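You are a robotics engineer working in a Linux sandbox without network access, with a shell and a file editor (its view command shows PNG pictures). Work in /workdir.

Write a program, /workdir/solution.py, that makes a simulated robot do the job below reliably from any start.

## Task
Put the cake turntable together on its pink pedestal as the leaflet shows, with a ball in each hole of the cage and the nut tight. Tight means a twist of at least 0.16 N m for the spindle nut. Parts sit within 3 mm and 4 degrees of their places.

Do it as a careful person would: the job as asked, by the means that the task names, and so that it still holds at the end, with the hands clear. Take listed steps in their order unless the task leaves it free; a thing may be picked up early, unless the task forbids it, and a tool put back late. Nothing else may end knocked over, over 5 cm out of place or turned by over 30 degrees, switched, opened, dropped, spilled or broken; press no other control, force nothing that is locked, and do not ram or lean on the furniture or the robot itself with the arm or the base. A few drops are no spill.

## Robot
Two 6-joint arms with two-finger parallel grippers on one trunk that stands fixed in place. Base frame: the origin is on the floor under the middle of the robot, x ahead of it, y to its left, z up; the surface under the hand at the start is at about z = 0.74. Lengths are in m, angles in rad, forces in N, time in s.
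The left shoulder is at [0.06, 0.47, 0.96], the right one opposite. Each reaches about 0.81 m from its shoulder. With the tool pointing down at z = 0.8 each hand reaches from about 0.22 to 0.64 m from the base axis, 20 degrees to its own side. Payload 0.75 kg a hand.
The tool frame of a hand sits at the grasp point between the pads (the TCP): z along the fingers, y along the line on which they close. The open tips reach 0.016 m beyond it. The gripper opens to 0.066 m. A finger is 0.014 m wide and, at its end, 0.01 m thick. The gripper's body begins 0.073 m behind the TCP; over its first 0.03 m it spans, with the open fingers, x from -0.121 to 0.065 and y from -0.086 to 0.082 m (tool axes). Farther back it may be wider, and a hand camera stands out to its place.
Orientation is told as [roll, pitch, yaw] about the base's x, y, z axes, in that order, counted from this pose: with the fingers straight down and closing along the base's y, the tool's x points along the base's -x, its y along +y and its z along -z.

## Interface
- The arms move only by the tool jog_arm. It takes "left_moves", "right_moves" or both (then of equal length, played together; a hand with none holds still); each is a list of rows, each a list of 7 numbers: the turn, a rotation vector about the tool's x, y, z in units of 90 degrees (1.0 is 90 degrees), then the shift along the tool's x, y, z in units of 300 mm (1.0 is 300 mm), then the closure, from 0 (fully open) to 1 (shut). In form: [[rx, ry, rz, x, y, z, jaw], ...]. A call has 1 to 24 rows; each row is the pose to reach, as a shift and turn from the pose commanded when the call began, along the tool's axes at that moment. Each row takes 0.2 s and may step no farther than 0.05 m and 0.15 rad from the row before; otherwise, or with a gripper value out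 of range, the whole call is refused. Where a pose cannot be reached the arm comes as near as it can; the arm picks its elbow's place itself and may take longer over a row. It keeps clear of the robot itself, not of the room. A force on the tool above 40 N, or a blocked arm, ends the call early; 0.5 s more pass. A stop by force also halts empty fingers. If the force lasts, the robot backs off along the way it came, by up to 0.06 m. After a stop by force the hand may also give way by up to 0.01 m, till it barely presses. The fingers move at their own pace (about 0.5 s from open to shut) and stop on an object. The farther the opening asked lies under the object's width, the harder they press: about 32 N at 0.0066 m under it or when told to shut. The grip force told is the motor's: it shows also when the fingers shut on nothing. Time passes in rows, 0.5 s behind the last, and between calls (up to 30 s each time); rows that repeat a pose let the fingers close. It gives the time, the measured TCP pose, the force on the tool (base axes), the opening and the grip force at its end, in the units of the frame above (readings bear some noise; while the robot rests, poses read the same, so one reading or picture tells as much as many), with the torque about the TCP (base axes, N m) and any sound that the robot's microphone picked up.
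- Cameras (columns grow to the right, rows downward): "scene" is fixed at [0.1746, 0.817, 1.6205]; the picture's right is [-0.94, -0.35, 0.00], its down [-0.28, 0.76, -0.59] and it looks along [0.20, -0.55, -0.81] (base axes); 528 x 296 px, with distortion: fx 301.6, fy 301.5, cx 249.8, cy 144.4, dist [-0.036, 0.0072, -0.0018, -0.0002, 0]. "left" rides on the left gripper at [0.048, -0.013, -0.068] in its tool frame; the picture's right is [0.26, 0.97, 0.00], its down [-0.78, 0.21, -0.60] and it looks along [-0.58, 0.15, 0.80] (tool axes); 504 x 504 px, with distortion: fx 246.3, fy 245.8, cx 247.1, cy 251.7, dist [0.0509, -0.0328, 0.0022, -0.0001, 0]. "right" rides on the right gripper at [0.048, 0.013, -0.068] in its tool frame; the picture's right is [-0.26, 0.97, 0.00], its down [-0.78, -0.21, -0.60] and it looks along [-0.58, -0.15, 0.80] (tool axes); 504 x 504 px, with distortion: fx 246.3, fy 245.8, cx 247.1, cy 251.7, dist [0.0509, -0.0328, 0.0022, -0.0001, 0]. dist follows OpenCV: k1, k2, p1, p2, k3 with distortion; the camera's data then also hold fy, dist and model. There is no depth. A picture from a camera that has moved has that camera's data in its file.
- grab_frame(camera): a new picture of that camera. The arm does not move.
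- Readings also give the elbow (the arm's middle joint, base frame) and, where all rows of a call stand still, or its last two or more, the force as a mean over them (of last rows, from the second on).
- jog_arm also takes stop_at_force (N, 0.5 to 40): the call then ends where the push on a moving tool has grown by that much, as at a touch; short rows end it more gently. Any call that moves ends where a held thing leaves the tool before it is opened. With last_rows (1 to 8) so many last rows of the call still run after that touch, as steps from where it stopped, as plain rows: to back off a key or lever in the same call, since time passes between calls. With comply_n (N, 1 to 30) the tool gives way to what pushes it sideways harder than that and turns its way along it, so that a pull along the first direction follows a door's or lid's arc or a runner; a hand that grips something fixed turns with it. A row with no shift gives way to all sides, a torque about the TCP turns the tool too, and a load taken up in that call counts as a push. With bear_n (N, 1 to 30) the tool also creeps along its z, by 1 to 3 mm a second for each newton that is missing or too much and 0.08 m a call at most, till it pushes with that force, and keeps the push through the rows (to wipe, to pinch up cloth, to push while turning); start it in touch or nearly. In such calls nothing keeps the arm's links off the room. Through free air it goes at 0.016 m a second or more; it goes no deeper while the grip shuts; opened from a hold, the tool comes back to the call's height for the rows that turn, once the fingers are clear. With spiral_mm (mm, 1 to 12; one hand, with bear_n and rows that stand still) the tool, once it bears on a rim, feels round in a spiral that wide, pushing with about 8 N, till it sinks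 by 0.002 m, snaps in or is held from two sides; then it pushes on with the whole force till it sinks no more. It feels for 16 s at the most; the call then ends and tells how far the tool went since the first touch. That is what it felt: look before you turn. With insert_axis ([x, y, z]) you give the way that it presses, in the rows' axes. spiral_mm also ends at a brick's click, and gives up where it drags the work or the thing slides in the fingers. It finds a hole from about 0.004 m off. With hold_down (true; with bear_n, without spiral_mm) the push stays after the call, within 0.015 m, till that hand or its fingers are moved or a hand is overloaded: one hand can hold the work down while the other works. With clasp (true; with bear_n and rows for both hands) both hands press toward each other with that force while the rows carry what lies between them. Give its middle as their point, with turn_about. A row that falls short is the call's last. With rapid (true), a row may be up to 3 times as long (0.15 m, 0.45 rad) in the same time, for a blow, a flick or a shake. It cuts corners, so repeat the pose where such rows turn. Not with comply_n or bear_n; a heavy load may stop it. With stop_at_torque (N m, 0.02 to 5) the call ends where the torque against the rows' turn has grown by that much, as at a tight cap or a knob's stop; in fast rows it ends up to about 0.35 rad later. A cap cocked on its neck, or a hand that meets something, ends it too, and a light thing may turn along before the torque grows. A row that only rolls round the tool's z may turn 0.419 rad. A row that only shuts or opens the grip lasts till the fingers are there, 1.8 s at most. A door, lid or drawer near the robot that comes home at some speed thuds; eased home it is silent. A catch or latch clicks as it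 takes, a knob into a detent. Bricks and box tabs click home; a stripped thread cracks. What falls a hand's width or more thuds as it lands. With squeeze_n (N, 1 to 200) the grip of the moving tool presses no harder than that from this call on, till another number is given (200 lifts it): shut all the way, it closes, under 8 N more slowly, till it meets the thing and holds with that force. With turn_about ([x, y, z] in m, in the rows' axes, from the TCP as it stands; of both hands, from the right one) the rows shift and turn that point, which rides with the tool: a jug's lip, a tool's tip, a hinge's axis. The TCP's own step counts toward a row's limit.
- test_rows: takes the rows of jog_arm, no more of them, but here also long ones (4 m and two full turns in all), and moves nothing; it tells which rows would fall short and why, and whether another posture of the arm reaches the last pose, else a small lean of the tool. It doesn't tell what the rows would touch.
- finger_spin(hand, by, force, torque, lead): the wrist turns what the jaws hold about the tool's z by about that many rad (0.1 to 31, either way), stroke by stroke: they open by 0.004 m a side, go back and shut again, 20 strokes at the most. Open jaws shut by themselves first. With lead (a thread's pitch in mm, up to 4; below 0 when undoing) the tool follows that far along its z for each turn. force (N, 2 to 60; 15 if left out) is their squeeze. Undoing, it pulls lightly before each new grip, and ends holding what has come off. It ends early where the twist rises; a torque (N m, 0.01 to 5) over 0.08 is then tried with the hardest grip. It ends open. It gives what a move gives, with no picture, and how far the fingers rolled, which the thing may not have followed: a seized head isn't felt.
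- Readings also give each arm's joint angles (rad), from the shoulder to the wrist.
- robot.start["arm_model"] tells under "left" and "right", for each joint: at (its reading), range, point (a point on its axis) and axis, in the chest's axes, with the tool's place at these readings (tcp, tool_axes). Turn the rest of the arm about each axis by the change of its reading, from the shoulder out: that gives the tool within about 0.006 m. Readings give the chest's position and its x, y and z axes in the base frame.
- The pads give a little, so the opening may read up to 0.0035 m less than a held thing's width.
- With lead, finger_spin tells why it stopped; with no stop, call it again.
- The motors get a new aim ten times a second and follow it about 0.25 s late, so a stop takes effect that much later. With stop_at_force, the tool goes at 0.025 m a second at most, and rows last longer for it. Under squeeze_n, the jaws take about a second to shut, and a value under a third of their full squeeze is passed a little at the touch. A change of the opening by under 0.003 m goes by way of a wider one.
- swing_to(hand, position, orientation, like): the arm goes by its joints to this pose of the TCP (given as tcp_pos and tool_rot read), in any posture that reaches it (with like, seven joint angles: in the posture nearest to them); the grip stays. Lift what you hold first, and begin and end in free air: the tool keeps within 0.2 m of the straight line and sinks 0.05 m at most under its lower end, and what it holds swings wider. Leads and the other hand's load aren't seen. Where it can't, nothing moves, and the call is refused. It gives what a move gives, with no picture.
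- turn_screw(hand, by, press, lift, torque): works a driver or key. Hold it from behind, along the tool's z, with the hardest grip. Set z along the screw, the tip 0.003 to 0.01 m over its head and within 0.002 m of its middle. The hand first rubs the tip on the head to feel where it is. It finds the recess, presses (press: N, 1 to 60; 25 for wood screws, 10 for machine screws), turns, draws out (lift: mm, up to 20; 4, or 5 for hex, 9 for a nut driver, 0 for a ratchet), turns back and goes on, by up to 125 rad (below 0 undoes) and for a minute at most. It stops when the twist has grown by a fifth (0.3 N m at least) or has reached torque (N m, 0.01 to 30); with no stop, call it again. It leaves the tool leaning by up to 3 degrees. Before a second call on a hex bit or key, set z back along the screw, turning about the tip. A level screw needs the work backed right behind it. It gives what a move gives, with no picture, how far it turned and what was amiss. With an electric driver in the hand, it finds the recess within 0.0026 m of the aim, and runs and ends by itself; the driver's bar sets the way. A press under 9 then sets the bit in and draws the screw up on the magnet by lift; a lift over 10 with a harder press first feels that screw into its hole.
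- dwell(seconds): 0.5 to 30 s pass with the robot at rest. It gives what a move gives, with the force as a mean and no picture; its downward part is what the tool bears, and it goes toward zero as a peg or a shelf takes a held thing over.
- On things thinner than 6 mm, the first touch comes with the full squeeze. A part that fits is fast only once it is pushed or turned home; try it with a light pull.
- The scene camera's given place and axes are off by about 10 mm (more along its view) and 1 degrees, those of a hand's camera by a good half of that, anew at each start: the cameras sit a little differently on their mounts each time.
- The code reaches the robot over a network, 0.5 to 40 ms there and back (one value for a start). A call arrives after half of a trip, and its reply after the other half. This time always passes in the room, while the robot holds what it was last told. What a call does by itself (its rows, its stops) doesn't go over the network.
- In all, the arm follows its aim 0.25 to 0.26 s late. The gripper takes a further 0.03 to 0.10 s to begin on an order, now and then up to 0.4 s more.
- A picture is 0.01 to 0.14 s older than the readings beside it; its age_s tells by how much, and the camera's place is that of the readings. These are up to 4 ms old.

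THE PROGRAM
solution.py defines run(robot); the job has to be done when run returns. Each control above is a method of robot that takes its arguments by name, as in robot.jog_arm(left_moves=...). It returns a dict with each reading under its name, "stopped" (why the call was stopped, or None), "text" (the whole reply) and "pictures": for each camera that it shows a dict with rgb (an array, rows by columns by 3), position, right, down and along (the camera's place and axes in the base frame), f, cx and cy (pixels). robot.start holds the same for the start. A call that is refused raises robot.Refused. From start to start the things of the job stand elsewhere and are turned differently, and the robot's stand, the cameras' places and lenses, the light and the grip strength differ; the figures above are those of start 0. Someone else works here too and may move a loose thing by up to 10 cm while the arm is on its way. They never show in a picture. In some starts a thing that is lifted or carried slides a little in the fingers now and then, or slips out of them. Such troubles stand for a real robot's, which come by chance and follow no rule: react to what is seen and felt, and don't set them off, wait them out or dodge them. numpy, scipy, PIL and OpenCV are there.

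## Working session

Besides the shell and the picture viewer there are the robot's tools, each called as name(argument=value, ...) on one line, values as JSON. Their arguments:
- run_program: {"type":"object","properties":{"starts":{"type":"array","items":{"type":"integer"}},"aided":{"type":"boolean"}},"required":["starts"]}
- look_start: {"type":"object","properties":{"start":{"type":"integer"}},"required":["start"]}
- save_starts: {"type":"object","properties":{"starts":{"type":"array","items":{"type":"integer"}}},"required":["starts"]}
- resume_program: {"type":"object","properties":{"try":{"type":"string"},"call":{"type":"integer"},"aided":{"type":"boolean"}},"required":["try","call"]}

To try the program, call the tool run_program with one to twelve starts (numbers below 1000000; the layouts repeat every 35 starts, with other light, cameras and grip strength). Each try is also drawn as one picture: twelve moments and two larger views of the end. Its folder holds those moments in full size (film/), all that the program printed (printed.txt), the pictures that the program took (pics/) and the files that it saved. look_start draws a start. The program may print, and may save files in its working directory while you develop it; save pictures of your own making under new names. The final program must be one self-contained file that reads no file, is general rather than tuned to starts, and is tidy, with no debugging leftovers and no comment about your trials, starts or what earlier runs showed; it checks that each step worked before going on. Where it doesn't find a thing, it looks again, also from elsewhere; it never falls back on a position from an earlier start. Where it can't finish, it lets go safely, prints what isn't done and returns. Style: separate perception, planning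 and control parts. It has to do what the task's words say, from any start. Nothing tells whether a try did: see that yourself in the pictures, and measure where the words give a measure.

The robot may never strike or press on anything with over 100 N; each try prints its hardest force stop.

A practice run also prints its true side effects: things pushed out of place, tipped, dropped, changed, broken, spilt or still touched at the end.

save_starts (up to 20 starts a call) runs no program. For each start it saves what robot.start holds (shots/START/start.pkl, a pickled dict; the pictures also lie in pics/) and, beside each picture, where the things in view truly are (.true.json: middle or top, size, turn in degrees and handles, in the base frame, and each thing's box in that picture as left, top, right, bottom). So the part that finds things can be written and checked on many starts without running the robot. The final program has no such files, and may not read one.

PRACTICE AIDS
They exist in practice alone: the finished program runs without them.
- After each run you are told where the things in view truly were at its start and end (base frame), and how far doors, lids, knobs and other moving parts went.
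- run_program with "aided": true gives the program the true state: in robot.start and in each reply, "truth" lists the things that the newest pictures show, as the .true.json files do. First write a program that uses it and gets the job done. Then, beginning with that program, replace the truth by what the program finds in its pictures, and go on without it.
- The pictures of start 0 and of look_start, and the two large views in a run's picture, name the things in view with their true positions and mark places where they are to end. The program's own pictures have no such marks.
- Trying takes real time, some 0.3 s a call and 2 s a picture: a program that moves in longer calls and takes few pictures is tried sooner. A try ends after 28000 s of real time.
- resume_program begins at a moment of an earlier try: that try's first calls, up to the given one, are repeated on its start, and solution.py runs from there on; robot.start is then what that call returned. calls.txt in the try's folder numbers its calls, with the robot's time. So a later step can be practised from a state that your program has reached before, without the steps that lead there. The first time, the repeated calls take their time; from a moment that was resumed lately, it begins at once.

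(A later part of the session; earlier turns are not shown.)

run_program(starts=[246,247,248,249,250,251,252,253,254,255,256,257])

```text
start 246: the program ran to its end; ended at 1028 s after 640 calls; force stops 0; side effects: none; picture: runs/044_start246/film.png
truly, at the start (base frame, m): turntable pedestal middle [0.395, 0.276, 0.794], turned 76.0 degrees; brass bush middle [0.537, 0.221, 0.761], turned 44.0 degrees; ball cage middle [0.4, 0.007, 0.753], turned 93.0 degrees; steel ball middle [0.475, 0.136, 0.749], turned 46.0 degrees; steel ball middle [0.274, 0.131, 0.749], turned 54.0 degrees; steel ball middle [0.367, -0.084, 0.753], turned 73.0 degrees; steel ball middle [0.312, -0.247, 0.749], turned -1.0 degrees; bearing disc middle [0.563, -0.014, 0.754], turned 6.0 degrees; turntable platter middle [0.49, 0.561, 0.789], turned -90.0 degrees; spindle nut middle [0.305, 0.444, 0.75], turned 151.0 degrees; bearing tray middle [0.46, -0.045, 0.746], turned -90.0 degrees; turntable leaflet middle [0.742, 0.26, 0.873], turned -90.0 degrees; platter tray middle [0.445, 0.56, 0.772], turned -90.0 degrees
truly, at the end (base frame, m): turntable pedestal middle [0.396, 0.275, 0.794], turned 76.0 degrees; turntable platter middle [0.396, 0.274, 0.839], turned -137.0 degrees; platter tray middle [0.444, 0.56, 0.772], turned -89.0 degrees
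[172] the ball is not where it was. ok 14

start 247: the program ran to its end; ended at 933 s after 593 calls; force stops 0; side effects: none; picture: runs/044_start247/film.png
truly, at the start (base frame, m): turntable pedestal middle [0.463, 0.338, 0.794], turned -103.0 degrees; brass bush middle [0.285, 0.387, 0.761], turned -7.0 degrees; ball cage middle [0.38, 0.06, 0.753], turned -90.0 degrees; steel ball middle [0.423, -0.177, 0.749], turned -124.0 degrees; steel ball middle [0.491, 0.185, 0.749], turned 6.0 degrees; steel ball middle [0.262, 0.062, 0.749], turned -57.0 degrees; steel ball middle [0.302, -0.178, 0.749], turned 4.0 degrees; steel ball middle [0.462, -0.198, 0.749], turned -99.0 degrees; steel ball middle [0.426, 0.201, 0.749], turned 5.0 degrees; bearing disc middle [0.54, 0.06, 0.754], turned -90.0 degrees; turntable platter middle [0.417, 0.724, 0.763], turned -107.0 degrees; spindle nut middle [0.318, 0.203, 0.746], turned 29.0 degrees; bearing tray middle [0.46, 0.005, 0.746], turned -90.0 degrees; turntable leaflet middle [0.742, 0.31, 0.873], turned -90.0 degrees
truly, at the end (base frame, m): turntable pedestal middle [0.464, 0.337, 0.794], turned -103.0 degrees; ball cage middle [0.464, 0.337, 0.804], turned -62.0 degrees; turntable platter middle [0.465, 0.337, 0.839], turned -130.0 degrees; platter tray middle [0.455, 0.626, 0.772], turned -89.0 degrees
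ok 14

start 248: the program ran to its end; ended at 1024 s after 640 calls; force stops 0; side effects: none; picture: runs/044_start248/film.png
truly, at the start (base frame, m): turntable pedestal middle [0.498, 0.299, 0.794], turned 38.0 degrees; brass bush middle [0.347, 0.577, 0.765], turned 57.0 degrees; ball cage middle [0.43, 0.06, 0.753], turned -90.0 degrees; steel ball middle [0.37, -0.052, 0.753], turned 165.0 degrees; steel ball middle [0.315, -0.008, 0.749], turned 59.0 degrees; steel ball middle [0.49, -0.097, 0.753], turned 126.0 degrees; steel ball middle [0.414, -0.173, 0.749], turned -170.0 degrees; steel ball middle [0.312, 0.047, 0.749], turned -60.0 degrees; steel ball middle [0.601, -0.119, 0.753], turned 104.0 degrees; bearing disc middle [0.59, 0.06, 0.754], turned -90.0 degrees; turntable platter middle [0.54, 0.631, 0.789], turned -94.0 degrees; spindle nut middle [0.573, 0.454, 0.746], turned 148.0 degrees; bearing tray middle [0.51, 0.005, 0.746], turned -90.0 degrees
truly, at the end (base frame, m): turntable pedestal middle [0.499, 0.298, 0.794], turned 38.0 degrees; turntable platter middle [0.5, 0.297, 0.839], turned -136.0 degrees; platter tray middle [0.493, 0.635, 0.772], turned -94.0 degrees
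ok 14

start 249: the program ran to its end; ended at 1074 s after 658 calls; force stops 0; side effects: none; picture: runs/044_start249/film.png
truly, at the start (base frame, m): turntable pedestal middle [0.346, 0.298, 0.794], turned 158.0 degrees; brass bush middle [0.51, 0.305, 0.761], turned -46.0 degrees; ball cage middle [0.359, 0.006, 0.753], turned -15.0 degrees; steel ball middle [0.498, -0.233, 0.749], turned -92.0 degrees; steel ball middle [0.276, -0.125, 0.749], turned 179.0 degrees; steel ball middle [0.319, -0.142, 0.753], turned 78.0 degrees; steel ball middle [0.383, 0.154, 0.749], turned 108.0 degrees; steel ball middle [0.537, -0.235, 0.749], turned -90.0 degrees; steel ball middle [0.353, -0.247, 0.749], turned -50.0 degrees; bearing disc middle [0.538, -0.022, 0.754], turned -170.0 degrees; turntable platter middle [0.497, 0.573, 0.789], turned -90.0 degrees; spindle nut middle [0.598, 0.287, 0.746], turned 160.0 degrees; bearing tray middle [0.46, -0.045, 0.746], turned -90.0 degrees; platter tray middle [0.452, 0.573, 0.772], turned -90.0 degrees; turntable leaflet middle [0.747, 0.295, 0.873], turned -90.0 degrees
truly, at the end (base frame, m): turntable pedestal middle [0.348, 0.297, 0.794], turned 158.0 degrees; ball cage middle [0.348, 0.296, 0.804], turned 17.0 degrees; turntable platter middle [0.348, 0.297, 0.839], turned -147.0 degrees; platter tray middle [0.452, 0.573, 0.772], turned -90.0 degrees
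[317] the right arm stopped short (stopped in row 12 (right hand):  ok 14

start 250: the program ran to its end; ended at 1044 s after 650 calls; force stops 0; side effects: none; picture: runs/044_start250/film.png
truly, at the start (base frame, m): turntable pedestal middle [0.514, 0.181, 0.794], turned -129.0 degrees; brass bush middle [0.344, 0.315, 0.761], turned 25.0 degrees; ball cage middle [0.38, -0.09, 0.753], turned -90.0 degrees; steel ball middle [0.436, -0.217, 0.753], turned 74.0 degrees; steel ball middle [0.339, 0.094, 0.749], turned -161.0 degrees; steel ball middle [0.28, -0.104, 0.749], turned 68.0 degrees; steel ball middle [0.295, 0.101, 0.749], turned -84.0 degrees; steel ball middle [0.386, -0.34, 0.749], turned 25.0 degrees; steel ball middle [0.278, -0.238, 0.749], turned -76.0 degrees; bearing disc middle [0.54, -0.09, 0.754], turned -90.0 degrees; turntable platter middle [0.505, 0.465, 0.789], turned -90.0 degrees; spindle nut middle [0.354, 0.54, 0.75], turned 124.0 degrees; bearing tray middle [0.46, -0.145, 0.746], turned -90.0 degrees; platter tray middle [0.46, 0.465, 0.772], turned -90.0 degrees
truly, at the end (base frame, m): turntable pedestal middle [0.516, 0.18, 0.794], turned -129.0 degrees; turntable platter middle [0.517, 0.179, 0.839], turned -114.0 degrees; platter tray middle [0.457, 0.467, 0.772], turned -90.0 degrees; bearing tray middle [0.46, -0.145, 0.746], turned -90.0 degrees
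ok 14

start 251: the program ran to its end; ended at 989 s after 627 calls; force stops 0; side effects: none; picture: runs/044_start251/film.png
truly, at the start (base frame, m): turntable pedestal middle [0.472, 0.157, 0.794], turned -6.0 degrees; brass bush middle [0.34, 0.356, 0.765], turned -68.0 degrees; ball cage middle [0.426, -0.128, 0.753], turned 83.0 degrees; steel ball middle [0.51, -0.014, 0.749], turned -22.0 degrees; steel ball middle [0.391, -0.32, 0.753], turned 97.0 degrees; steel ball middle [0.594, 0.124, 0.749], turned -146.0 degrees; steel ball middle [0.468, -0.385, 0.749], turned 68.0 degrees; steel ball middle [0.306, -0.014, 0.749], turned 119.0 degrees; steel ball middle [0.429, 0.031, 0.749], turned -41.0 degrees; bearing disc middle [0.59, -0.14, 0.754], turned -90.0 degrees; turntable platter middle [0.536, 0.428, 0.789], turned -88.0 degrees; spindle nut middle [0.388, 0.39, 0.75], turned 161.0 degrees; bearing tray middle [0.51, -0.195, 0.746], turned -90.0 degrees; platter tray middle [0.491, 0.426, 0.772], turned -88.0 degrees
truly, at the end (base frame, m): turntable pedestal middle [0.472, 0.156, 0.794], turned -7.0 degrees; ball cage middle [0.473, 0.156, 0.804], turned 2.0 degrees; bearing disc middle [0.473, 0.156, 0.824], turned -59.0 degrees; turntable platter middle [0.474, 0.156, 0.839], turned -116.0 degrees; platter tray middle [0.489, 0.428, 0.772], turned -88.0 degrees; bearing tray middle [0.51, -0.195, 0.746], turned -90.0 degrees
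ok 14

start 252: the program ran to its end; ended at 1121 s after 670 calls; force stops 0; side effects: none; picture: runs/044_start252/film.png
truly, at the start (base frame, m): turntable pedestal middle [0.446, 0.099, 0.794], turned 173.0 degrees; brass bush middle [0.593, 0.148, 0.761], turned -79.0 degrees; ball cage middle [0.43, -0.14, 0.753], turned -90.0 degrees; steel ball middle [0.513, -0.285, 0.753], turned 42.0 degrees; steel ball middle [0.374, -0.381, 0.749], turned -136.0 degrees; steel ball middle [0.304, -0.173, 0.749], turned -154.0 degrees; steel ball middle [0.316, -0.073, 0.749], turned 37.0 degrees; steel ball middle [0.619, 0.084, 0.749], turned 36.0 degrees; steel ball middle [0.586, 0.0, 0.749], turned -83.0 degrees; bearing disc middle [0.59, -0.14, 0.754], turned -90.0 degrees; turntable platter middle [0.41, 0.506, 0.763], turned 164.0 degrees; spindle nut middle [0.314, 0.39, 0.746], turned 47.0 degrees; bearing tray middle [0.51, -0.195, 0.746], turned -90.0 degrees; platter tray middle [0.504, 0.421, 0.772], turned -92.0 degrees; turntable leaflet middle [0.792, 0.11, 0.873], turned -90.0 degrees
truly, at the end (base frame, m): turntable pedestal middle [0.446, 0.098, 0.794], turned 173.0 degrees; turntable platter middle [0.446, 0.098, 0.839], turned 153.0 degrees; platter tray middle [0.504, 0.421, 0.772], turned -92.0 degrees; bearing tray middle [0.51, -0.195, 0.746], turned -90.0 degrees
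ok 14

start 253: the program ran to its end; ended at 1110 s after 670 calls; force stops 0; side effects: none; picture: runs/044_start253/film.png
truly, at the start (base frame, m): turntable pedestal middle [0.367, 0.169, 0.794], turned 81.0 degrees; brass bush middle [0.551, 0.24, 0.761], turned 107.0 degrees; ball cage middle [0.315, -0.087, 0.753], turned 149.0 degrees; steel ball middle [0.431, -0.326, 0.749], turned 45.0 degrees; steel ball middle [0.29, -0.216, 0.753], turned 45.0 degrees; steel ball middle [0.559, 0.097, 0.749], turned 5.0 degrees; steel ball middle [0.46, -0.2, 0.753], turned -50.0 degrees; steel ball middle [0.367, -0.215, 0.753], turned -145.0 degrees; steel ball middle [0.541, -0.265, 0.753], turned -144.0 degrees; bearing disc middle [0.49, -0.09, 0.754], turned -90.0 degrees; turntable platter middle [0.455, 0.465, 0.789], turned -90.0 degrees; spindle nut middle [0.277, 0.532, 0.75], turned 145.0 degrees; bearing tray middle [0.41, -0.145, 0.746], turned -90.0 degrees
truly, at the end (base frame, m): turntable platter middle [0.369, 0.167, 0.839], turned -119.0 degrees; platter tray middle [0.407, 0.468, 0.772], turned -90.0 degrees; bearing tray middle [0.417, -0.149, 0.746], turned -91.0 degrees
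[335] the disc is not where it was. ok 14

start 254: the program ran to its end; ended at 982 s after 630 calls; force stops 1, the hardest at 46 N; side effects: none; picture: runs/044_start254/film.png
truly, at the start (base frame, m): turntable pedestal middle [0.469, 0.272, 0.794], turned 86.0 degrees; brass bush middle [0.422, 0.397, 0.761], turned -81.0 degrees; ball cage middle [0.43, 0.01, 0.753], turned -90.0 degrees; steel ball middle [0.424, -0.121, 0.753], turned 117.0 degrees; steel ball middle [0.568, -0.24, 0.749], turned 165.0 degrees; steel ball middle [0.531, -0.24, 0.749], turned 0.0 degrees; steel ball middle [0.422, 0.127, 0.749], turned 9.0 degrees; steel ball middle [0.66, 0.159, 0.749], turned 54.0 degrees; steel ball middle [0.339, 0.146, 0.749], turned 101.0 degrees; bearing disc middle [0.59, 0.01, 0.754], turned -90.0 degrees; turntable platter middle [0.533, 0.572, 0.789], turned -90.0 degrees; spindle nut middle [0.377, 0.49, 0.75], turned -15.0 degrees; bearing tray middle [0.51, -0.045, 0.746], turned -90.0 degrees; platter tray middle [0.488, 0.571, 0.772], turned -90.0 degrees
truly, at the end (base frame, m): turntable pedestal middle [0.469, 0.272, 0.794], turned 86.0 degrees; turntable platter middle [0.47, 0.271, 0.839], turned -129.0 degrees; platter tray middle [0.485, 0.572, 0.772], turned -89.0 degrees
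[311] the left arm stopped short (stopped in row 3 (left hand): the ok 14

start 255: the program ran to its end; ended at 1036 s after 645 calls; force stops 0; side effects: none; picture: runs/044_start255/film.png
truly, at the start (base frame, m): turntable pedestal middle [0.436, 0.123, 0.794], turned 173.0 degrees; brass bush middle [0.572, 0.195, 0.761], turned 22.0 degrees; ball cage middle [0.38, -0.09, 0.753], turned -90.0 degrees; steel ball middle [0.281, 0.092, 0.749], turned -176.0 degrees; steel ball middle [0.334, -0.339, 0.749], turned 127.0 degrees; steel ball middle [0.479, -0.256, 0.753], turned 66.0 degrees; steel ball middle [0.523, -0.193, 0.753], turned 150.0 degrees; steel ball middle [0.267, -0.034, 0.749], turned -153.0 degrees; steel ball middle [0.459, -0.342, 0.749], turned 40.0 degrees; bearing disc middle [0.54, -0.09, 0.754], turned -90.0 degrees; turntable platter middle [0.502, 0.466, 0.789], turned -89.0 degrees; spindle nut middle [0.363, 0.252, 0.746], turned -44.0 degrees; bearing tray middle [0.46, -0.145, 0.746], turned -90.0 degrees; platter tray middle [0.457, 0.465, 0.772], turned -89.0 degrees; turntable leaflet middle [0.744, 0.194, 0.873], turned -90.0 degrees
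truly, at the end (base frame, m): turntable platter middle [0.436, 0.122, 0.839], turned -129.0 degrees; platter tray middle [0.453, 0.467, 0.772], turned -89.0 degrees; bearing tray middle [0.459, -0.143, 0.746], turned -90.0 degrees
ok 14

start 256: the program ran to its end; ended at 1080 s after 712 calls; force stops 0; side effects: none; picture: runs/044_start256/film.png
truly, at the start (base frame, m): turntable pedestal middle [0.432, 0.251, 0.794], turned 158.0 degrees; brass bush middle [0.473, 0.39, 0.761], turned -164.0 degrees; ball cage middle [0.38, 0.01, 0.753], turned -90.0 degrees; steel ball middle [0.328, -0.248, 0.749], turned 40.0 degrees; steel ball middle [0.264, 0.276, 0.749], turned 124.0 degrees; steel ball middle [0.514, -0.098, 0.753], turned -56.0 degrees; steel ball middle [0.546, -0.133, 0.753], turned -71.0 degrees; steel ball middle [0.611, -0.099, 0.753], turned -177.0 degrees; steel ball middle [0.475, 0.112, 0.749], turned 178.0 degrees; bearing disc middle [0.54, 0.01, 0.754], turned -90.0 degrees; turntable platter middle [0.491, 0.596, 0.789], turned -90.0 degrees; spindle nut middle [0.336, 0.412, 0.746], turned -147.0 degrees; bearing tray middle [0.46, -0.045, 0.746], turned -90.0 degrees; turntable leaflet middle [0.742, 0.26, 0.873], turned -90.0 degrees
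truly, at the end (base frame, m): turntable pedestal middle [0.432, 0.252, 0.794], turned 159.0 degrees; turntable platter middle [0.433, 0.251, 0.839], turned -120.0 degrees; platter tray middle [0.443, 0.597, 0.772], turned -90.0 degrees
[373] the nut has not caught the thread. [409] the nut has not caught the thread. ok 14

start 257: the program ran to its end; ended at 1147 s after 684 calls; force stops 0; side effects: none; picture: runs/044_start257/film.png
truly, at the start (base frame, m): turntable pedestal middle [0.432, 0.143, 0.794], turned -25.0 degrees; brass bush middle [0.584, 0.254, 0.761], turned 16.0 degrees; ball cage middle [0.43, -0.09, 0.753], turned -90.0 degrees; steel ball middle [0.596, -0.354, 0.749], turned 112.0 degrees; steel ball middle [0.611, 0.054, 0.749], turned 125.0 degrees; steel ball middle [0.597, -0.265, 0.753], turned 21.0 degrees; steel ball middle [0.364, -0.323, 0.749], turned -153.0 degrees; steel ball middle [0.652, -0.24, 0.753], turned -134.0 degrees; steel ball middle [0.439, -0.181, 0.753], turned 81.0 degrees; bearing disc middle [0.59, -0.09, 0.754], turned -90.0 degrees; turntable platter middle [0.534, 0.513, 0.789], turned -91.0 degrees; spindle nut middle [0.391, 0.537, 0.75], turned 1.0 degrees; bearing tray middle [0.51, -0.145, 0.746], turned -90.0 degrees
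truly, at the end (base frame, m): turntable platter middle [0.433, 0.141, 0.839], turned -134.0 degrees; platter tray middle [0.487, 0.515, 0.772], turned -90.0 degrees
ok 14
```

```bash
cd /workdir; for s in 249 254 256 253 246; do echo "=== $s"; grep -B14 -A6 '!!' runs/044_start$s/dev.txt | cut -c1-220 | head -60; done
```

```text
=== 249
306   fit holes [339.8, 299.6, 794.8] moved [0.3, 0.2, 0.0] tilt [3.2, 1.8] 0.568 121
306   fit holes [339.8, 299.6, 794.7] moved [0.3, 0.1, -0.0] tilt [2.7, 1.8] 0.554 118
306   fit holes [339.8, 299.6, 794.7] moved [0.3, 0.2, -0.1] tilt [1.3, 2.7] 0.498 106
 r 0.2 r 0.23 r 0.3 r 0.26 r 0.3 r 0.28306 cpu 0.331
306 STEP 11 the disc
307   l move [320.0, 500.0, 970.0] lean 0.00 miss [0.1, 1.6, 3.4] w 34.2 
309   r move [531.5, -22.4, 826.2] lean 0.40 miss [-2.2, 1.1, 1.6] w 58.1 
310   fit disc [533.9, -20.4, 745.0] moved [0.1, -0.2, 0.8] tilt [1.9, 0.6] 0.969 95
311   r move [531.6, -22.5, 796.9] lean 0.40 miss [-2.5, 1.4, -0.3] w 58.1 
312   fit disc [534.2, -20.3, 745.4] moved [0.3, 0.0, 0.4] tilt [3.1, 1.1] 0.949 93
313   r move [531.9, -22.5, 778.6] lean 0.40 miss [1.0, 1.1, 2.0] w 58.1 
314   r move [531.9, -22.5, 769.3] lean 0.40 miss [-0.7, -0.6, -1.1] w 58.1 
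315   r jaw 0 w 38.8 32.0 
316   r move [531.9, -22.5, 809.3] lean 0.40 miss [-1.0, -1.6, -8.3] w 38.8 
317 !! Trouble: the right arm stopped short (stopped in row 12 (right hand): the held thing left the tool; the commanded pose is now the measured one).
318   r jaw 0.044 w 43.5 0.0 
319   r move [397.5, -0.2, 847.7] lean 0.41 miss [1.1, -3.0, -14.8] w 43.5 
322   r move [320.0, -500.0, 970.0] lean 0.00 miss [-0.6, 0.4, 0.5] w 43.5 
324   l move [414.7, 28.2, 947.3] lean 0.18 miss [-1.5, -1.4, -0.9] w 34.2 
326   l move [391.2, 12.3, 949.6] lean 0.07 miss [-0.1, 0.6, -0.5] w 34.2 
328   l move [368.7, -5.0, 947.3] lean 0.18 miss [-1.0, 2.0, 2.1] w 34.2 
=== 254
309   fit disc [404.0, 599.3, 782.6] moved [3.5, -2.7, 1.7] tilt [-171.5, 112.1] 0.747 68
309   fit disc [404.0, 599.6, 777.2] moved [1.6, -0.0, 0.3] tilt [-78.1, 27.8] 0.189 18
309   fit disc [404.4, 597.2, 773.8] moved [0.2, -0.0, 0.8] tilt [-30.7, 87.0] 0.24 23
309   fit disc [404.5, 595.7, 770.4] moved [-1.7, 0.9, 1.4] tilt [15.9, 97.4] 0.268 26
309   fit disc [404.2, 599.2, 782.3] moved [1.3, 0.3, -1.6] tilt [-134.8, 78.8] 0.391 36
309   fit disc [404.2, 599.3, 780.6] moved [-0.6, 2.8, 0.6] tilt [-101.0, 45.6] 0.413 38
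309   fit disc [406.5, 594.9, 777.3] moved [-0.2, 0.8, 1.3] tilt [-15.6, 47.5] 0.232 22
309   fit disc [408.4, 591.4, 775.9] moved [-0.2, -0.4, 3.9] tilt [4.3, 82.9] 0.202 19
309   fit disc [399.0, 606.3, 778.1] moved [0.9, 1.1, 0.3] tilt [-74.7, 48.1] 0.108 9
309   fit disc [399.3, 601.6, 773.6] moved [-0.7, -1.2, -0.3] tilt [-114.4, 29.4] 0.119 10
309   fit disc [401.6, 600.4, 769.9] moved [-0.3, -0.1, -0.0] tilt [-17.3, -11.4] 0.088 8
309   fit disc [406.2, 597.8, 766.8] moved [2.5, -0.3, 0.9] tilt [-9.8, -22.7] 0.287 29
309   held disc [7.6, 1.1, 23.6] [-441.8, -60.1, -895.1] at [404.0, 599.3, 782.6] [-171.5, 112.1]
310   l move [398.0, 603.1, 780.6] lean 0.46 miss [7.0, 12.8, 15.7] w 40.3 
311 !! Trouble: the left arm stopped short (stopped in row 3 (left hand): the force on the tool passed its limit at 46 N (the readings are from after the stop); the commanded pose is now the measured one).
312   l move [405.1, 621.9, 837.5] lean 0.48 miss [-2.4, -6.9, 1.2] w 40.2 
314   l move [467.5, 268.8, 904.5] lean 0.46 miss [-0.2, 0.8, -2.8] w 40.2 
315   fit disc [468.8, 264.6, 877.5] moved [1.0, -1.6, -0.2] tilt [-3.4, -8.6] 0.256 23
315   fit disc [468.8, 264.6, 877.5] moved [1.0, -1.6, -0.2] tilt [-3.4, -8.6] 0.256 23
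315   fit disc [468.8, 261.8, 873.6] moved [0.5, -2.2, 0.4] tilt [-13.8, 40.0] 0.165 15
315   fit disc [470.3, 260.8, 866.0] moved [1.7, -1.1, -2.8] tilt [26.7, 0.4] 0.2 19
=== 256
362   roll -1.161 -> -1.155 wind 0.08 0.05 [438.0, 243.8, 865.6] w 26.3 
363   roll -1.412 -> -1.401 wind 0.12 0.03 [438.0, 243.8, 865.6] w 26.3 
364   roll -1.631 -> -1.621 wind 0.11 0.05 [438.2, 244.1, 865.6] w 26.3 
365   roll -1.859 -> -1.847 wind 0.12 0.04 [437.9, 244.3, 865.3] w 26.3 
366   roll -2.073 -> -2.063 wind 0.11 0.13 [438.5, 244.5, 865.3] w 26.3 
367   roll -2.300 -> -2.288 wind 0.12 0.04 [438.5, 244.5, 865.3] w 26.3 
368   roll -2.513 -> -2.499 wind 0.14 0.12 [438.2, 244.1, 865.3] w 26.3 
369   roll -2.700 -> -2.690 wind 0.11 0.06 [438.2, 244.1, 865.3] w 26.3 
370   roll -2.690 -> -2.693 wind 0.01 0.0 [438.0, 244.2, 864.8] w 26.3 
371   nudge [0.0, 0.0, 4.0] [438.0, 244.2, 864.8]
372   fit nut [438.2, 243.6, 848.1] moved [-0.3, -0.3, 0.5] tilt [-40.3, 65.6] 0.676 23
372   held nut [-0.5, 0.6, 17.7] [-35.3, -52.8, -998.0] at [438.2, 243.6, 848.1] [-40.3, 65.6]
372   fit turntable [438.2, 251.5, 741.1] moved [-0.2, 0.8, 0.1] tilt [4.7, -3.2] 0.904 103
373   roll 2.800 -> 2.789 wind -0.05 0.01 [438.0, 251.9, 863.5] w 26.3 
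373 !! Trouble: the nut has not caught the thread.
374   l move [438.6, 250.2, 902.4] lean 0.00 miss [-1.6, 1.2, -2.0] w 26.3 
375   l move [439.2, 250.7, 897.8] lean 0.00 miss [-1.1, -0.4, 0.4] w 26.3 
376   fit nut [438.1, 250.5, 881.5] moved [0.2, -0.2, 0.4] tilt [35.5, 60.2] 0.706 24
376   held nut [-0.2, 0.5, 17.3] [-32.9, -68.0, -997.1] at [438.1, 250.5, 881.5] [35.5, 60.2]
376   fit turntable [438.4, 251.9, 741.0] moved [-0.2, 0.7, -0.1] tilt [4.6, -15.4] 0.866 110
377   l move [439.2, 250.1, 879.3] lean 0.00 miss [-1.0, 0.1, -0.9] w 26.3 
--
398   roll -1.077 -> -1.070 wind 0.08 0.06 [438.8, 242.8, 864.8] w 26.3 
399   roll -1.330 -> -1.323 wind 0.08 0.05 [438.8, 242.8, 864.8] w 26.3 
400   roll -1.581 -> -1.576 wind 0.06 0.03 [439.2, 242.6, 864.8] w 26.3 
401   roll -1.846 -> -1.836 wind 0.10 0.01 [438.8, 242.9, 864.3] w 26.3 
402   roll -2.082 -> -2.073 wind 0.09 0.15 [438.6, 242.6, 864.3] w 26.3 
403   roll -2.323 -> -2.307 wind 0.14 0.16 [438.6, 243.0, 864.3] w 26.3 
404   roll -2.520 -> -2.512 wind 0.09 0.06 [438.4, 242.6, 864.9] w 26.3 
405   roll -2.700 -> -2.691 wind 0.09 0.06 [438.2, 242.7, 864.9] w 26.3 
406   roll -2.691 -> -2.695 wind -0.01 0.1 [438.4, 242.6, 864.9] w 26.3 
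407   nudge [0.0, 0.0, 4.0] [438.4, 242.6, 864.9]
408   fit nut [438.3, 242.0, 848.2] moved [-0.2, -0.1, 0.6] tilt [-40.0, 87.4] 0.676 23
408   held nut [-0.3, 0.6, 16.7] [-38.7, -68.5, -996.9] at [438.3, 242.0, 848.2] [-40.0, 87.4]
408   fit turntable [438.4, 251.6, 741.0] moved [-0.1, 1.2, 0.1] tilt [2.7, -3.7] 0.871 101
409   roll 2.800 -> 2.752 wind -0.34 -0.38 [438.4, 250.5, 860.5] w 26.6 
409 !! Trouble: the nut has not caught the thread.
410   l move [438.8, 250.1, 901.4] lean 0.00 miss [-1.8, 0.3, 0.3] w 26.6 
412   l move [341.2, 412.9, 798.3] lean 0.00 miss [-1.9, 0.0, -0.8] w 26.6 
413   l move [341.2, 412.9, 758.3] lean 0.00 miss [-2.7, 1.5, -0.8] w 26.6 
414   l jaw 0.044 w 43.7 0.0 
415   l move [341.2, 412.9, 798.3] lean 0.00 miss [-1.5, 1.1, 1.2] w 43.7 
416   l move [341.2, 412.9, 813.3] lean 0.00 miss [-1.5, 0.5, 0.1] w 43.7 
=== 253
330 STEP 10 a ball in each hole
331   l move [361.3, 170.3, 944.9] lean 0.00 miss [0.4, -0.4, 0.6] w 33.9 
332   fit holes [361.4, 170.1, 794.6] moved [0.1, -0.2, -0.3] tilt [2.5, 2.5] 0.463 100
332   fit holes [361.5, 170.1, 794.5] moved [0.1, -0.2, -0.4] tilt [3.0, 5.1] 0.519 112
332   fit holes [361.4, 170.1, 794.5] moved [0.1, -0.3, -0.4] tilt [3.9, 1.6] 0.588 127
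332   fit holes [361.5, 170.1, 794.7] moved [0.2, -0.2, -0.2] tilt [5.4, 1.8] 0.833 180
332   fit holes [361.4, 170.2, 794.5] moved [0.1, -0.2, -0.3] tilt [1.7, 4.2] 0.625 135
332   fit holes [361.4, 170.1, 794.6] moved [0.1, -0.2, -0.3] tilt [1.8, 2.4] 0.481 104
332   fit holes [361.4, 170.1, 794.6] moved [0.1, -0.2, -0.3] tilt [2.5, 2.6] 0.458 99
 r 0.17 r 0.18 r 0.24 r 0.27 r 0.25 r 0.22332 cpu 0.374
332 STEP 11 the disc
333   l move [320.0, 500.0, 970.0] lean 0.00 miss [-0.5, 0.0, 0.7] w 33.9 
334   r move [487.6, -87.5, 825.9] lean 0.08 miss [-0.9, -0.0, 1.4] w 57.7 
335   fit disc [490.2, -91.1, 744.6] moved [4.0, -2.4, 0.0] tilt [-1.3, -1.9] 0.085 9
335 !! Trouble: the disc is not where it was.
336   r move [487.6, -87.5, 865.9] lean 0.08 miss [-2.4, -0.9, -4.2] w 57.7 
337   r move [459.1, -74.9, 947.3] lean 0.18 miss [0.2, -0.7, -1.5] w 57.7 
339   r move [477.4, -96.6, 949.6] lean 0.07 miss [0.1, 0.3, -2.2] w 57.7 
341   r move [497.0, -117.2, 947.3] lean 0.18 miss [-0.9, -0.1, 0.1] w 57.7 
343   r move [495.9, -92.5, 826.4] lean 0.08 miss [0.6, -0.4, 2.1] w 57.7 
344   fit disc [495.1, -93.8, 745.3] moved [0.5, -0.1, 0.3] tilt [-0.9, 4.9] 0.971 99
=== 246
164   fit holes [397.3, 279.9, 794.8] moved [0.4, 0.7, 0.2] tilt [-1.2, 6.0] 0.536 96
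164   fit holes [397.3, 279.9, 794.7] moved [0.4, 0.7, 0.2] tilt [-2.3, 5.8] 0.516 95
164   fit holes [397.3, 279.9, 794.9] moved [0.4, 0.8, 0.4] tilt [1.4, 2.8] 0.806 154
164   fit holes [397.3, 279.9, 794.8] moved [0.4, 0.7, 0.2] tilt [-1.4, 5.9] 0.487 91
164   fit holes [397.3, 279.9, 794.7] moved [0.4, 0.8, 0.2] tilt [-1.9, 8.0] 0.508 92
164   fit holes [397.3, 279.9, 794.8] moved [0.4, 0.7, 0.2] tilt [-0.9, 4.4] 0.449 80
 r 0.2 r 0.2 r 0.27 r 0.02 r 0.02 r None164 cpu 6.937
164 STEP 7 ball 4
165   l move [368.8, -79.1, 816.2] lean 0.32 miss [0.8, 0.2, 1.0] w 34.2 
167   l move [370.6, -80.1, 786.2] lean 0.32 miss [0.7, -1.1, 1.2] w 34.2 
169   l move [374.5, -85.0, 770.9] lean 0.32 miss [-0.1, 1.0, 1.1] w 34.2 
170   l move [374.5, -85.0, 763.2] lean 0.32 miss [1.8, -1.0, 0.6] w 34.2 
171   l jaw 0 w 0.1 18.5 
172   l jaw 0.034 w 34.1 0.1 
172 !! Trouble: the ball is not where it was.
173   l move [374.5, -85.0, 803.2] lean 0.32 miss [0.3, 0.9, -4.0] w 34.1 
175   l move [320.0, 500.0, 970.0] lean 0.00 miss [-1.7, -1.6, 1.4] w 34.1 
176   r move [346.7, -77.4, 947.3] lean 0.18 miss [0.4, -2.2, -0.1] w 66.3 
178   r move [375.6, -86.9, 950.0] lean 0.00 miss [-0.7, -0.8, 0.5] w 66.3 
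180   r move [390.5, -113.5, 947.3] lean 0.18 miss [0.0, -0.2, 0.3] w 66.3 
183   r move [320.0, -500.0, 970.0] lean 0.00 miss [-2.6, 0.4, 1.0] w 66.3 
```

```bash
cd /workdir; for s in $(seq 246 257); do echo "== $s: $(awk '/STEP 13/,/STEP 14/' runs/044_start$s/dev.txt | grep -c 'jaw 0 ') strokes"; awk '/STEP 13/,/STEP 14/' runs/044_start$s/dev.txt | grep roll | tail -5 | cut -c1-70; done; ls runs/044_start246; sed -n 1,5p runs/044_start246/calls.txt
```

```text
== 246: 7 strokes
595   roll 2.255 -> 2.285 wind 0.25 0.24 [398.4, 276.4, 857.3] w 26.6 
596   roll 2.147 -> 2.180 wind 0.28 0.31 [398.3, 276.3, 857.3] w 26.6 
597   roll 2.060 -> 2.093 wind 0.28 0.39 [398.5, 275.8, 857.3] w 26.7 
598   roll 1.973 -> 2.000 wind 0.23 0.31 [398.0, 276.5, 856.8] w 27.0 
599   roll 2.000 -> 2.000 wind 0.02 0.12 [397.3, 276.1, 856.8] w 27.0 
== 247: 7 strokes
545   roll 2.431 -> 2.457 wind 0.21 0.24 [470.6, 329.7, 856.6] w 26.4 
546   roll 2.289 -> 2.323 wind 0.27 0.29 [470.6, 329.7, 856.6] w 26.3 
547   roll 2.196 -> 2.232 wind 0.28 0.31 [469.9, 329.0, 856.6] w 26.3 
548   roll 2.114 -> 2.169 wind 0.43 0.5 [469.9, 329.0, 856.6] w 26.6 
549   roll 2.169 -> 2.173 wind 0.04 0.12 [470.0, 329.3, 856.6] w 26.6 
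== 248: 7 strokes
591   roll 2.430 -> 2.454 wind 0.15 0.12 [499.3, 297.7, 858.3] w 26.5 
592   roll 2.239 -> 2.274 wind 0.23 0.21 [498.4, 297.1, 857.8] w 26.5 
593   roll 2.115 -> 2.161 wind 0.31 0.28 [498.4, 297.0, 857.5] w 26.4 
594   roll 2.060 -> 2.108 wind 0.33 0.36 [498.2, 297.1, 857.0] w 26.4 
595   roll 2.108 -> 2.110 wind -0.02 0.09 [498.5, 297.2, 857.9] w 26.4
== 249: 7 strokes
609   roll 2.290 -> 2.321 wind 0.13 0.19 [342.4, 297.4, 856.1] w 26.9 
610   roll 2.083 -> 2.124 wind 0.21 0.27 [342.1, 296.8, 855.6] w 26.4 
611   roll 1.938 -> 1.995 wind 0.33 0.39 [341.3, 296.2, 855.6] w 26.7 
612   roll 1.894 -> 1.946 wind 0.29 0.46 [341.3, 296.2, 855.6] w 26.8 
613   roll 1.946 -> 1.950 wind -0.07 0.08 [341.4, 296.5, 855.6] w 26.8
== 250: 7 strokes
605   roll 2.172 -> 2.204 wind 0.21 0.24 [509.9, 182.8, 856.5] w 26.3 
606   roll 2.032 -> 2.070 wind 0.25 0.33 [509.8, 182.6, 856.5] w 26.2 
607   roll 1.928 -> 1.972 wind 0.30 0.34 [509.2, 181.7, 856.5] w 26.2 
608   roll 1.863 -> 1.908 wind 0.31 0.34 [509.6, 182.3, 856.5] w 26.2 
609   roll 1.908 -> 1.908 wind -0.03 0.05 [509.6, 182.3, 856.5] w 26.2
== 251: 7 strokes
579   roll 2.225 -> 2.260 wind 0.29 0.32 [475.1, 144.7, 856.7] w 26.1 
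580   roll 2.150 -> 2.189 wind 0.32 0.4 [474.4, 143.9, 856.7] w 26.1 
581   roll 2.101 -> 2.136 wind 0.29 0.4 [474.7, 143.6, 856.7] w 26.6 
582   roll 2.026 -> 2.066 wind 0.33 0.38 [474.4, 143.9, 856.7] w 26.6 
583   roll 2.066 -> 2.066 wind 0.03 0.1 [474.3, 144.0, 856.1] w 26.6 
== 252: 7 strokes
625   roll 2.209 -> 2.234 wind 0.19 0.22 [444.5, 98.8, 858.0] w 26.7 
626   roll 2.047 -> 2.087 wind 0.30 0.38 [444.3, 99.0, 857.7] w 26.7 
627   roll 1.978 -> 2.019 wind 0.31 0.42 [443.8, 98.5, 857.7] w 26.7 
628   roll 1.917 -> 1.962 wind 0.34 0.4 [443.8, 98.5, 857.7] w 26.7 
629   roll 1.962 -> 1.962 wind -0.00 -0.01 [443.8, 98.5, 857.7] w 26.5
== 253: 7 strokes
620   roll 2.271 -> 2.302 wind 0.23 0.23 [363.2, 164.3, 858.4] w 26.3 
621   roll 2.145 -> 2.183 wind 0.28 0.3 [362.9, 164.6, 858.4] w 26.3 
622   roll 2.061 -> 2.103 wind 0.31 0.35 [362.1, 164.1, 857.5] w 26.0 
623   roll 2.002 -> 2.047 wind 0.34 0.37 [362.3, 164.0, 858.1] w 26.1 
624   roll 2.047 -> 2.047 wind -0.00 0.01 [362.3, 164.0, 858.1] w 26.0
== 254: 7 strokes
585   roll 2.286 -> 2.320 wind 0.25 0.28 [468.6, 264.8, 858.3] w 26.7 
586   roll 2.180 -> 2.203 wind 0.17 0.16 [468.6, 263.4, 858.3] w 27.1 
587   roll 2.009 -> 2.033 wind 0.18 0.19 [468.0, 262.7, 857.4] w 26.5 
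588   roll 1.844 -> 1.888 wind 0.33 0.31 [467.5, 262.1, 857.4] w 26.6 
589   roll 1.888 -> 1.888 wind -0.00 0.11 [467.6, 262.4, 857.4] w 26.6
== 255: 7 strokes
594   roll 2.700 -> 2.693 wind -0.10 -0.02 [431.5, 124.2, 856.1] w 44.
597   roll 2.429 -> 2.468 wind 0.24 0.26 [432.9, 124.3, 856.0] w 26.1 
598   roll 2.313 -> 2.356 wind 0.27 0.4 [432.7, 124.0, 856.1] w 26.0 
599   roll 2.223 -> 2.281 wind 0.39 0.49 [432.7, 124.0, 856.1] w 26.1 
600   roll 2.281 -> 2.283 wind -0.03 -0.05 [432.5, 123.8, 856.0] w 26.
== 256: 7 strokes
668   roll 2.208 -> 2.236 wind 0.23 0.24 [438.2, 248.4, 857.9] w 26.3 
669   roll 2.086 -> 2.124 wind 0.31 0.39 [438.2, 248.4, 857.9] w 26.3 
670   roll 2.028 -> 2.063 wind 0.28 0.35 [437.7, 248.5, 857.9] w 26.3 
671   roll 1.949 -> 2.000 wind 0.41 0.49 [437.2, 247.6, 857.9] w 26.4 
672   roll 2.000 -> 2.005 wind 0.06 0.1 [437.5, 247.3, 857.9] w 26.4 
== 257: 7 strokes
629   roll -2.700 -> -2.660 wind 0.30 0.31 [433.6, 142.2, 857.7] w 26.
630   roll -2.660 -> -2.658 wind 0.01 0.01 [433.8, 142.5, 857.7] w 26.
635   roll 2.700 -> 2.693 wind -0.05 0.07 [434.0, 142.3, 857.8] w 44.1
638   roll 2.430 -> 2.484 wind 0.40 0.46 [434.1, 140.6, 857.8] w 26.7 
639   roll 2.484 -> 2.480 wind -0.03 0.0 [434.1, 140.6, 857.8] w 26.7 
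calls.txt
ck0.pkl
ck1.pkl
ck10.pkl
ck11.pkl
ck12.pkl
ck13.pkl
ck14.pkl
ck15.pkl
ck2.pkl
ck3.pkl
ck4.pkl
ck5.pkl
ck6.pkl
ck7.pkl
ck8.pkl
ck9.pkl
dev.txt
film
film.png
log.pkl
log.pkl1
pics
printed.txt
solution.py
1 0.8 s swing_to
2 1.6 s swing_to
3 6.0 s jog_arm
4 6.0 s grab_frame
5 8.3 s jog_arm
```

```bash
cd /workdir; awk '/STEP 11/,/STEP 12/' runs/044_start254/dev.txt | grep -v "fit disc" | cut -c1-200 | head -60; sed -n 1,20p runs/044_start254/dev.txt | cut -c1-200
```

```text
298 STEP 11 the disc
299   l move [583.2, 6.3, 824.4] lean 0.64 miss [-0.5, -2.0, -1.0] w 58.1 
301   l move [582.2, 9.5, 795.1] lean 0.64 miss [0.3, -0.4, 0.5] w 58.1 
303   l move [582.6, 9.6, 777.0] lean 0.64 miss [0.3, 0.4, 2.0] w 58.1 
304   l move [582.6, 9.6, 767.6] lean 0.64 miss [1.2, -0.8, 0.8] w 58.1 
305   l jaw 0 w 39.2 25.1 
306   l move [582.6, 9.6, 807.6] lean 0.64 miss [-3.5, 3.0, -12.6] w 39.2 
308   l move [397.8, 603.2, 804.1] lean 0.65 miss [0.6, 1.3, 1.4] w 39.9 
309   held disc [7.6, 1.1, 23.6] [-441.8, -60.1, -895.1] at [404.0, 599.3, 782.6] [-171.5, 112.1]
310   l move [398.0, 603.1, 780.6] lean 0.46 miss [7.0, 12.8, 15.7] w 40.3 
311 !! Trouble: the left arm stopped short (stopped in row 3 (left hand): the force on the tool passed its limit at 46 N (the readings are from after the stop); the commanded pose is now the measured 
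312   l move [405.1, 621.9, 837.5] lean 0.48 miss [-2.4, -6.9, 1.2] w 40.2 
314   l move [467.5, 268.8, 904.5] lean 0.46 miss [-0.2, 0.8, -2.8] w 40.2 
315   held disc NONE
315   fit turntable [468.8, 267.1, 741.3] moved [0.5, 1.9, 0.4] tilt [-3.3, -3.6] 0.929 13
316   l move [467.5, 268.8, 886.5] lean 0.46 miss [0.1, 0.5, -1.6] w 40.2 
317   held disc NONE
317   fit turntable [468.8, 267.5, 741.3] moved [0.4, 2.3, 0.3] tilt [-2.2, -2.8] 0.824 14
318   l move [467.5, 268.8, 879.5] lean 0.46 miss [0.0, 0.6, 0.5] w 40.2 
319   l move [467.5, 268.8, 862.5] lean 0.46 miss [1.1, -1.4, 0.4] w 39.7 
320   l move [467.5, 268.8, 878.5] lean 0.46 miss [-1.9, -0.5, -1.3] w 39.7 
321   l move [467.5, 268.8, 868.5] lean 0.46 miss [-1.4, -0.5, -1.6] w 39.7 
322   l move [467.5, 268.8, 862.5] lean 0.46 miss [-1.8, 0.6, -0.4] w 39.7 
323   l move [467.5, 268.8, 878.5] lean 0.46 miss [-0.7, -1.8, -0.1] w 39.7 
324   l move [467.5, 268.8, 868.5] lean 0.46 miss [0.1, -0.7, -0.8] w 39.7 
325   l move [467.5, 268.8, 862.5] lean 0.46 miss [-0.0, -0.4, 0.7] w 39.7 
326   l move [467.5, 268.8, 855.5] lean 0.46 miss [0.7, 1.4, -0.8] w 39.7 
327   l move [467.5, 268.8, 849.5] lean 0.46 miss [0.2, 1.2, -2.3] w 39.7 
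328   l move [467.5, 268.8, 843.5] lean 0.46 miss [0.6, 1.8, 0.2] w 39.7 
329   l move [467.5, 268.8, 837.3] lean 0.46 miss [0.8, 1.4, 2.0] w 39.5 
330   l jaw 0.058 w 58.2 0.0 
331   l move [467.5, 268.8, 882.3] lean 0.46 miss [-1.2, -0.9, -1.2] w 58.5 
332   fit turntable [467.6, 268.4, 741.3] moved [-0.7, 3.2, 0.3] tilt [-3.7, -11.2] 0.901 91
332 cpu 5.592
332 STEP 12 starting the nut
0 STEP 0 finding the parts
43 cpu 42.559
43 platter [535.0, 565.2, 774.2]
43 pedestal [468.1, 266.3, 740.1]
43 cage [427.5, 3.2, 742.8]
43 disc [588.1, 1.9, 742.6]
43 leaflet [705.3, 140.2, 740.0]
43 tray [507.2, -54.3, 739.9]
43 tray [491.0, 565.7, 740.0]
43 bush [421.1, 390.6, 740.0]
43 nut [378.9, 484.1, 744.0]
43 post [536.0, 565.9, 744.0]
43 ball [420.2, 120.7, 740.0]
43 ball [337.0, 140.0, 740.0]
43 ball [561.3, -247.5, 740.0]
43 ball [525.8, -247.3, 740.0]
43 ball [656.4, 151.3, 740.0]
43 ball [419.2, -126.4, 744.0]
43 STEP 1 getting at the pedestal
43 cpu 0.041
```

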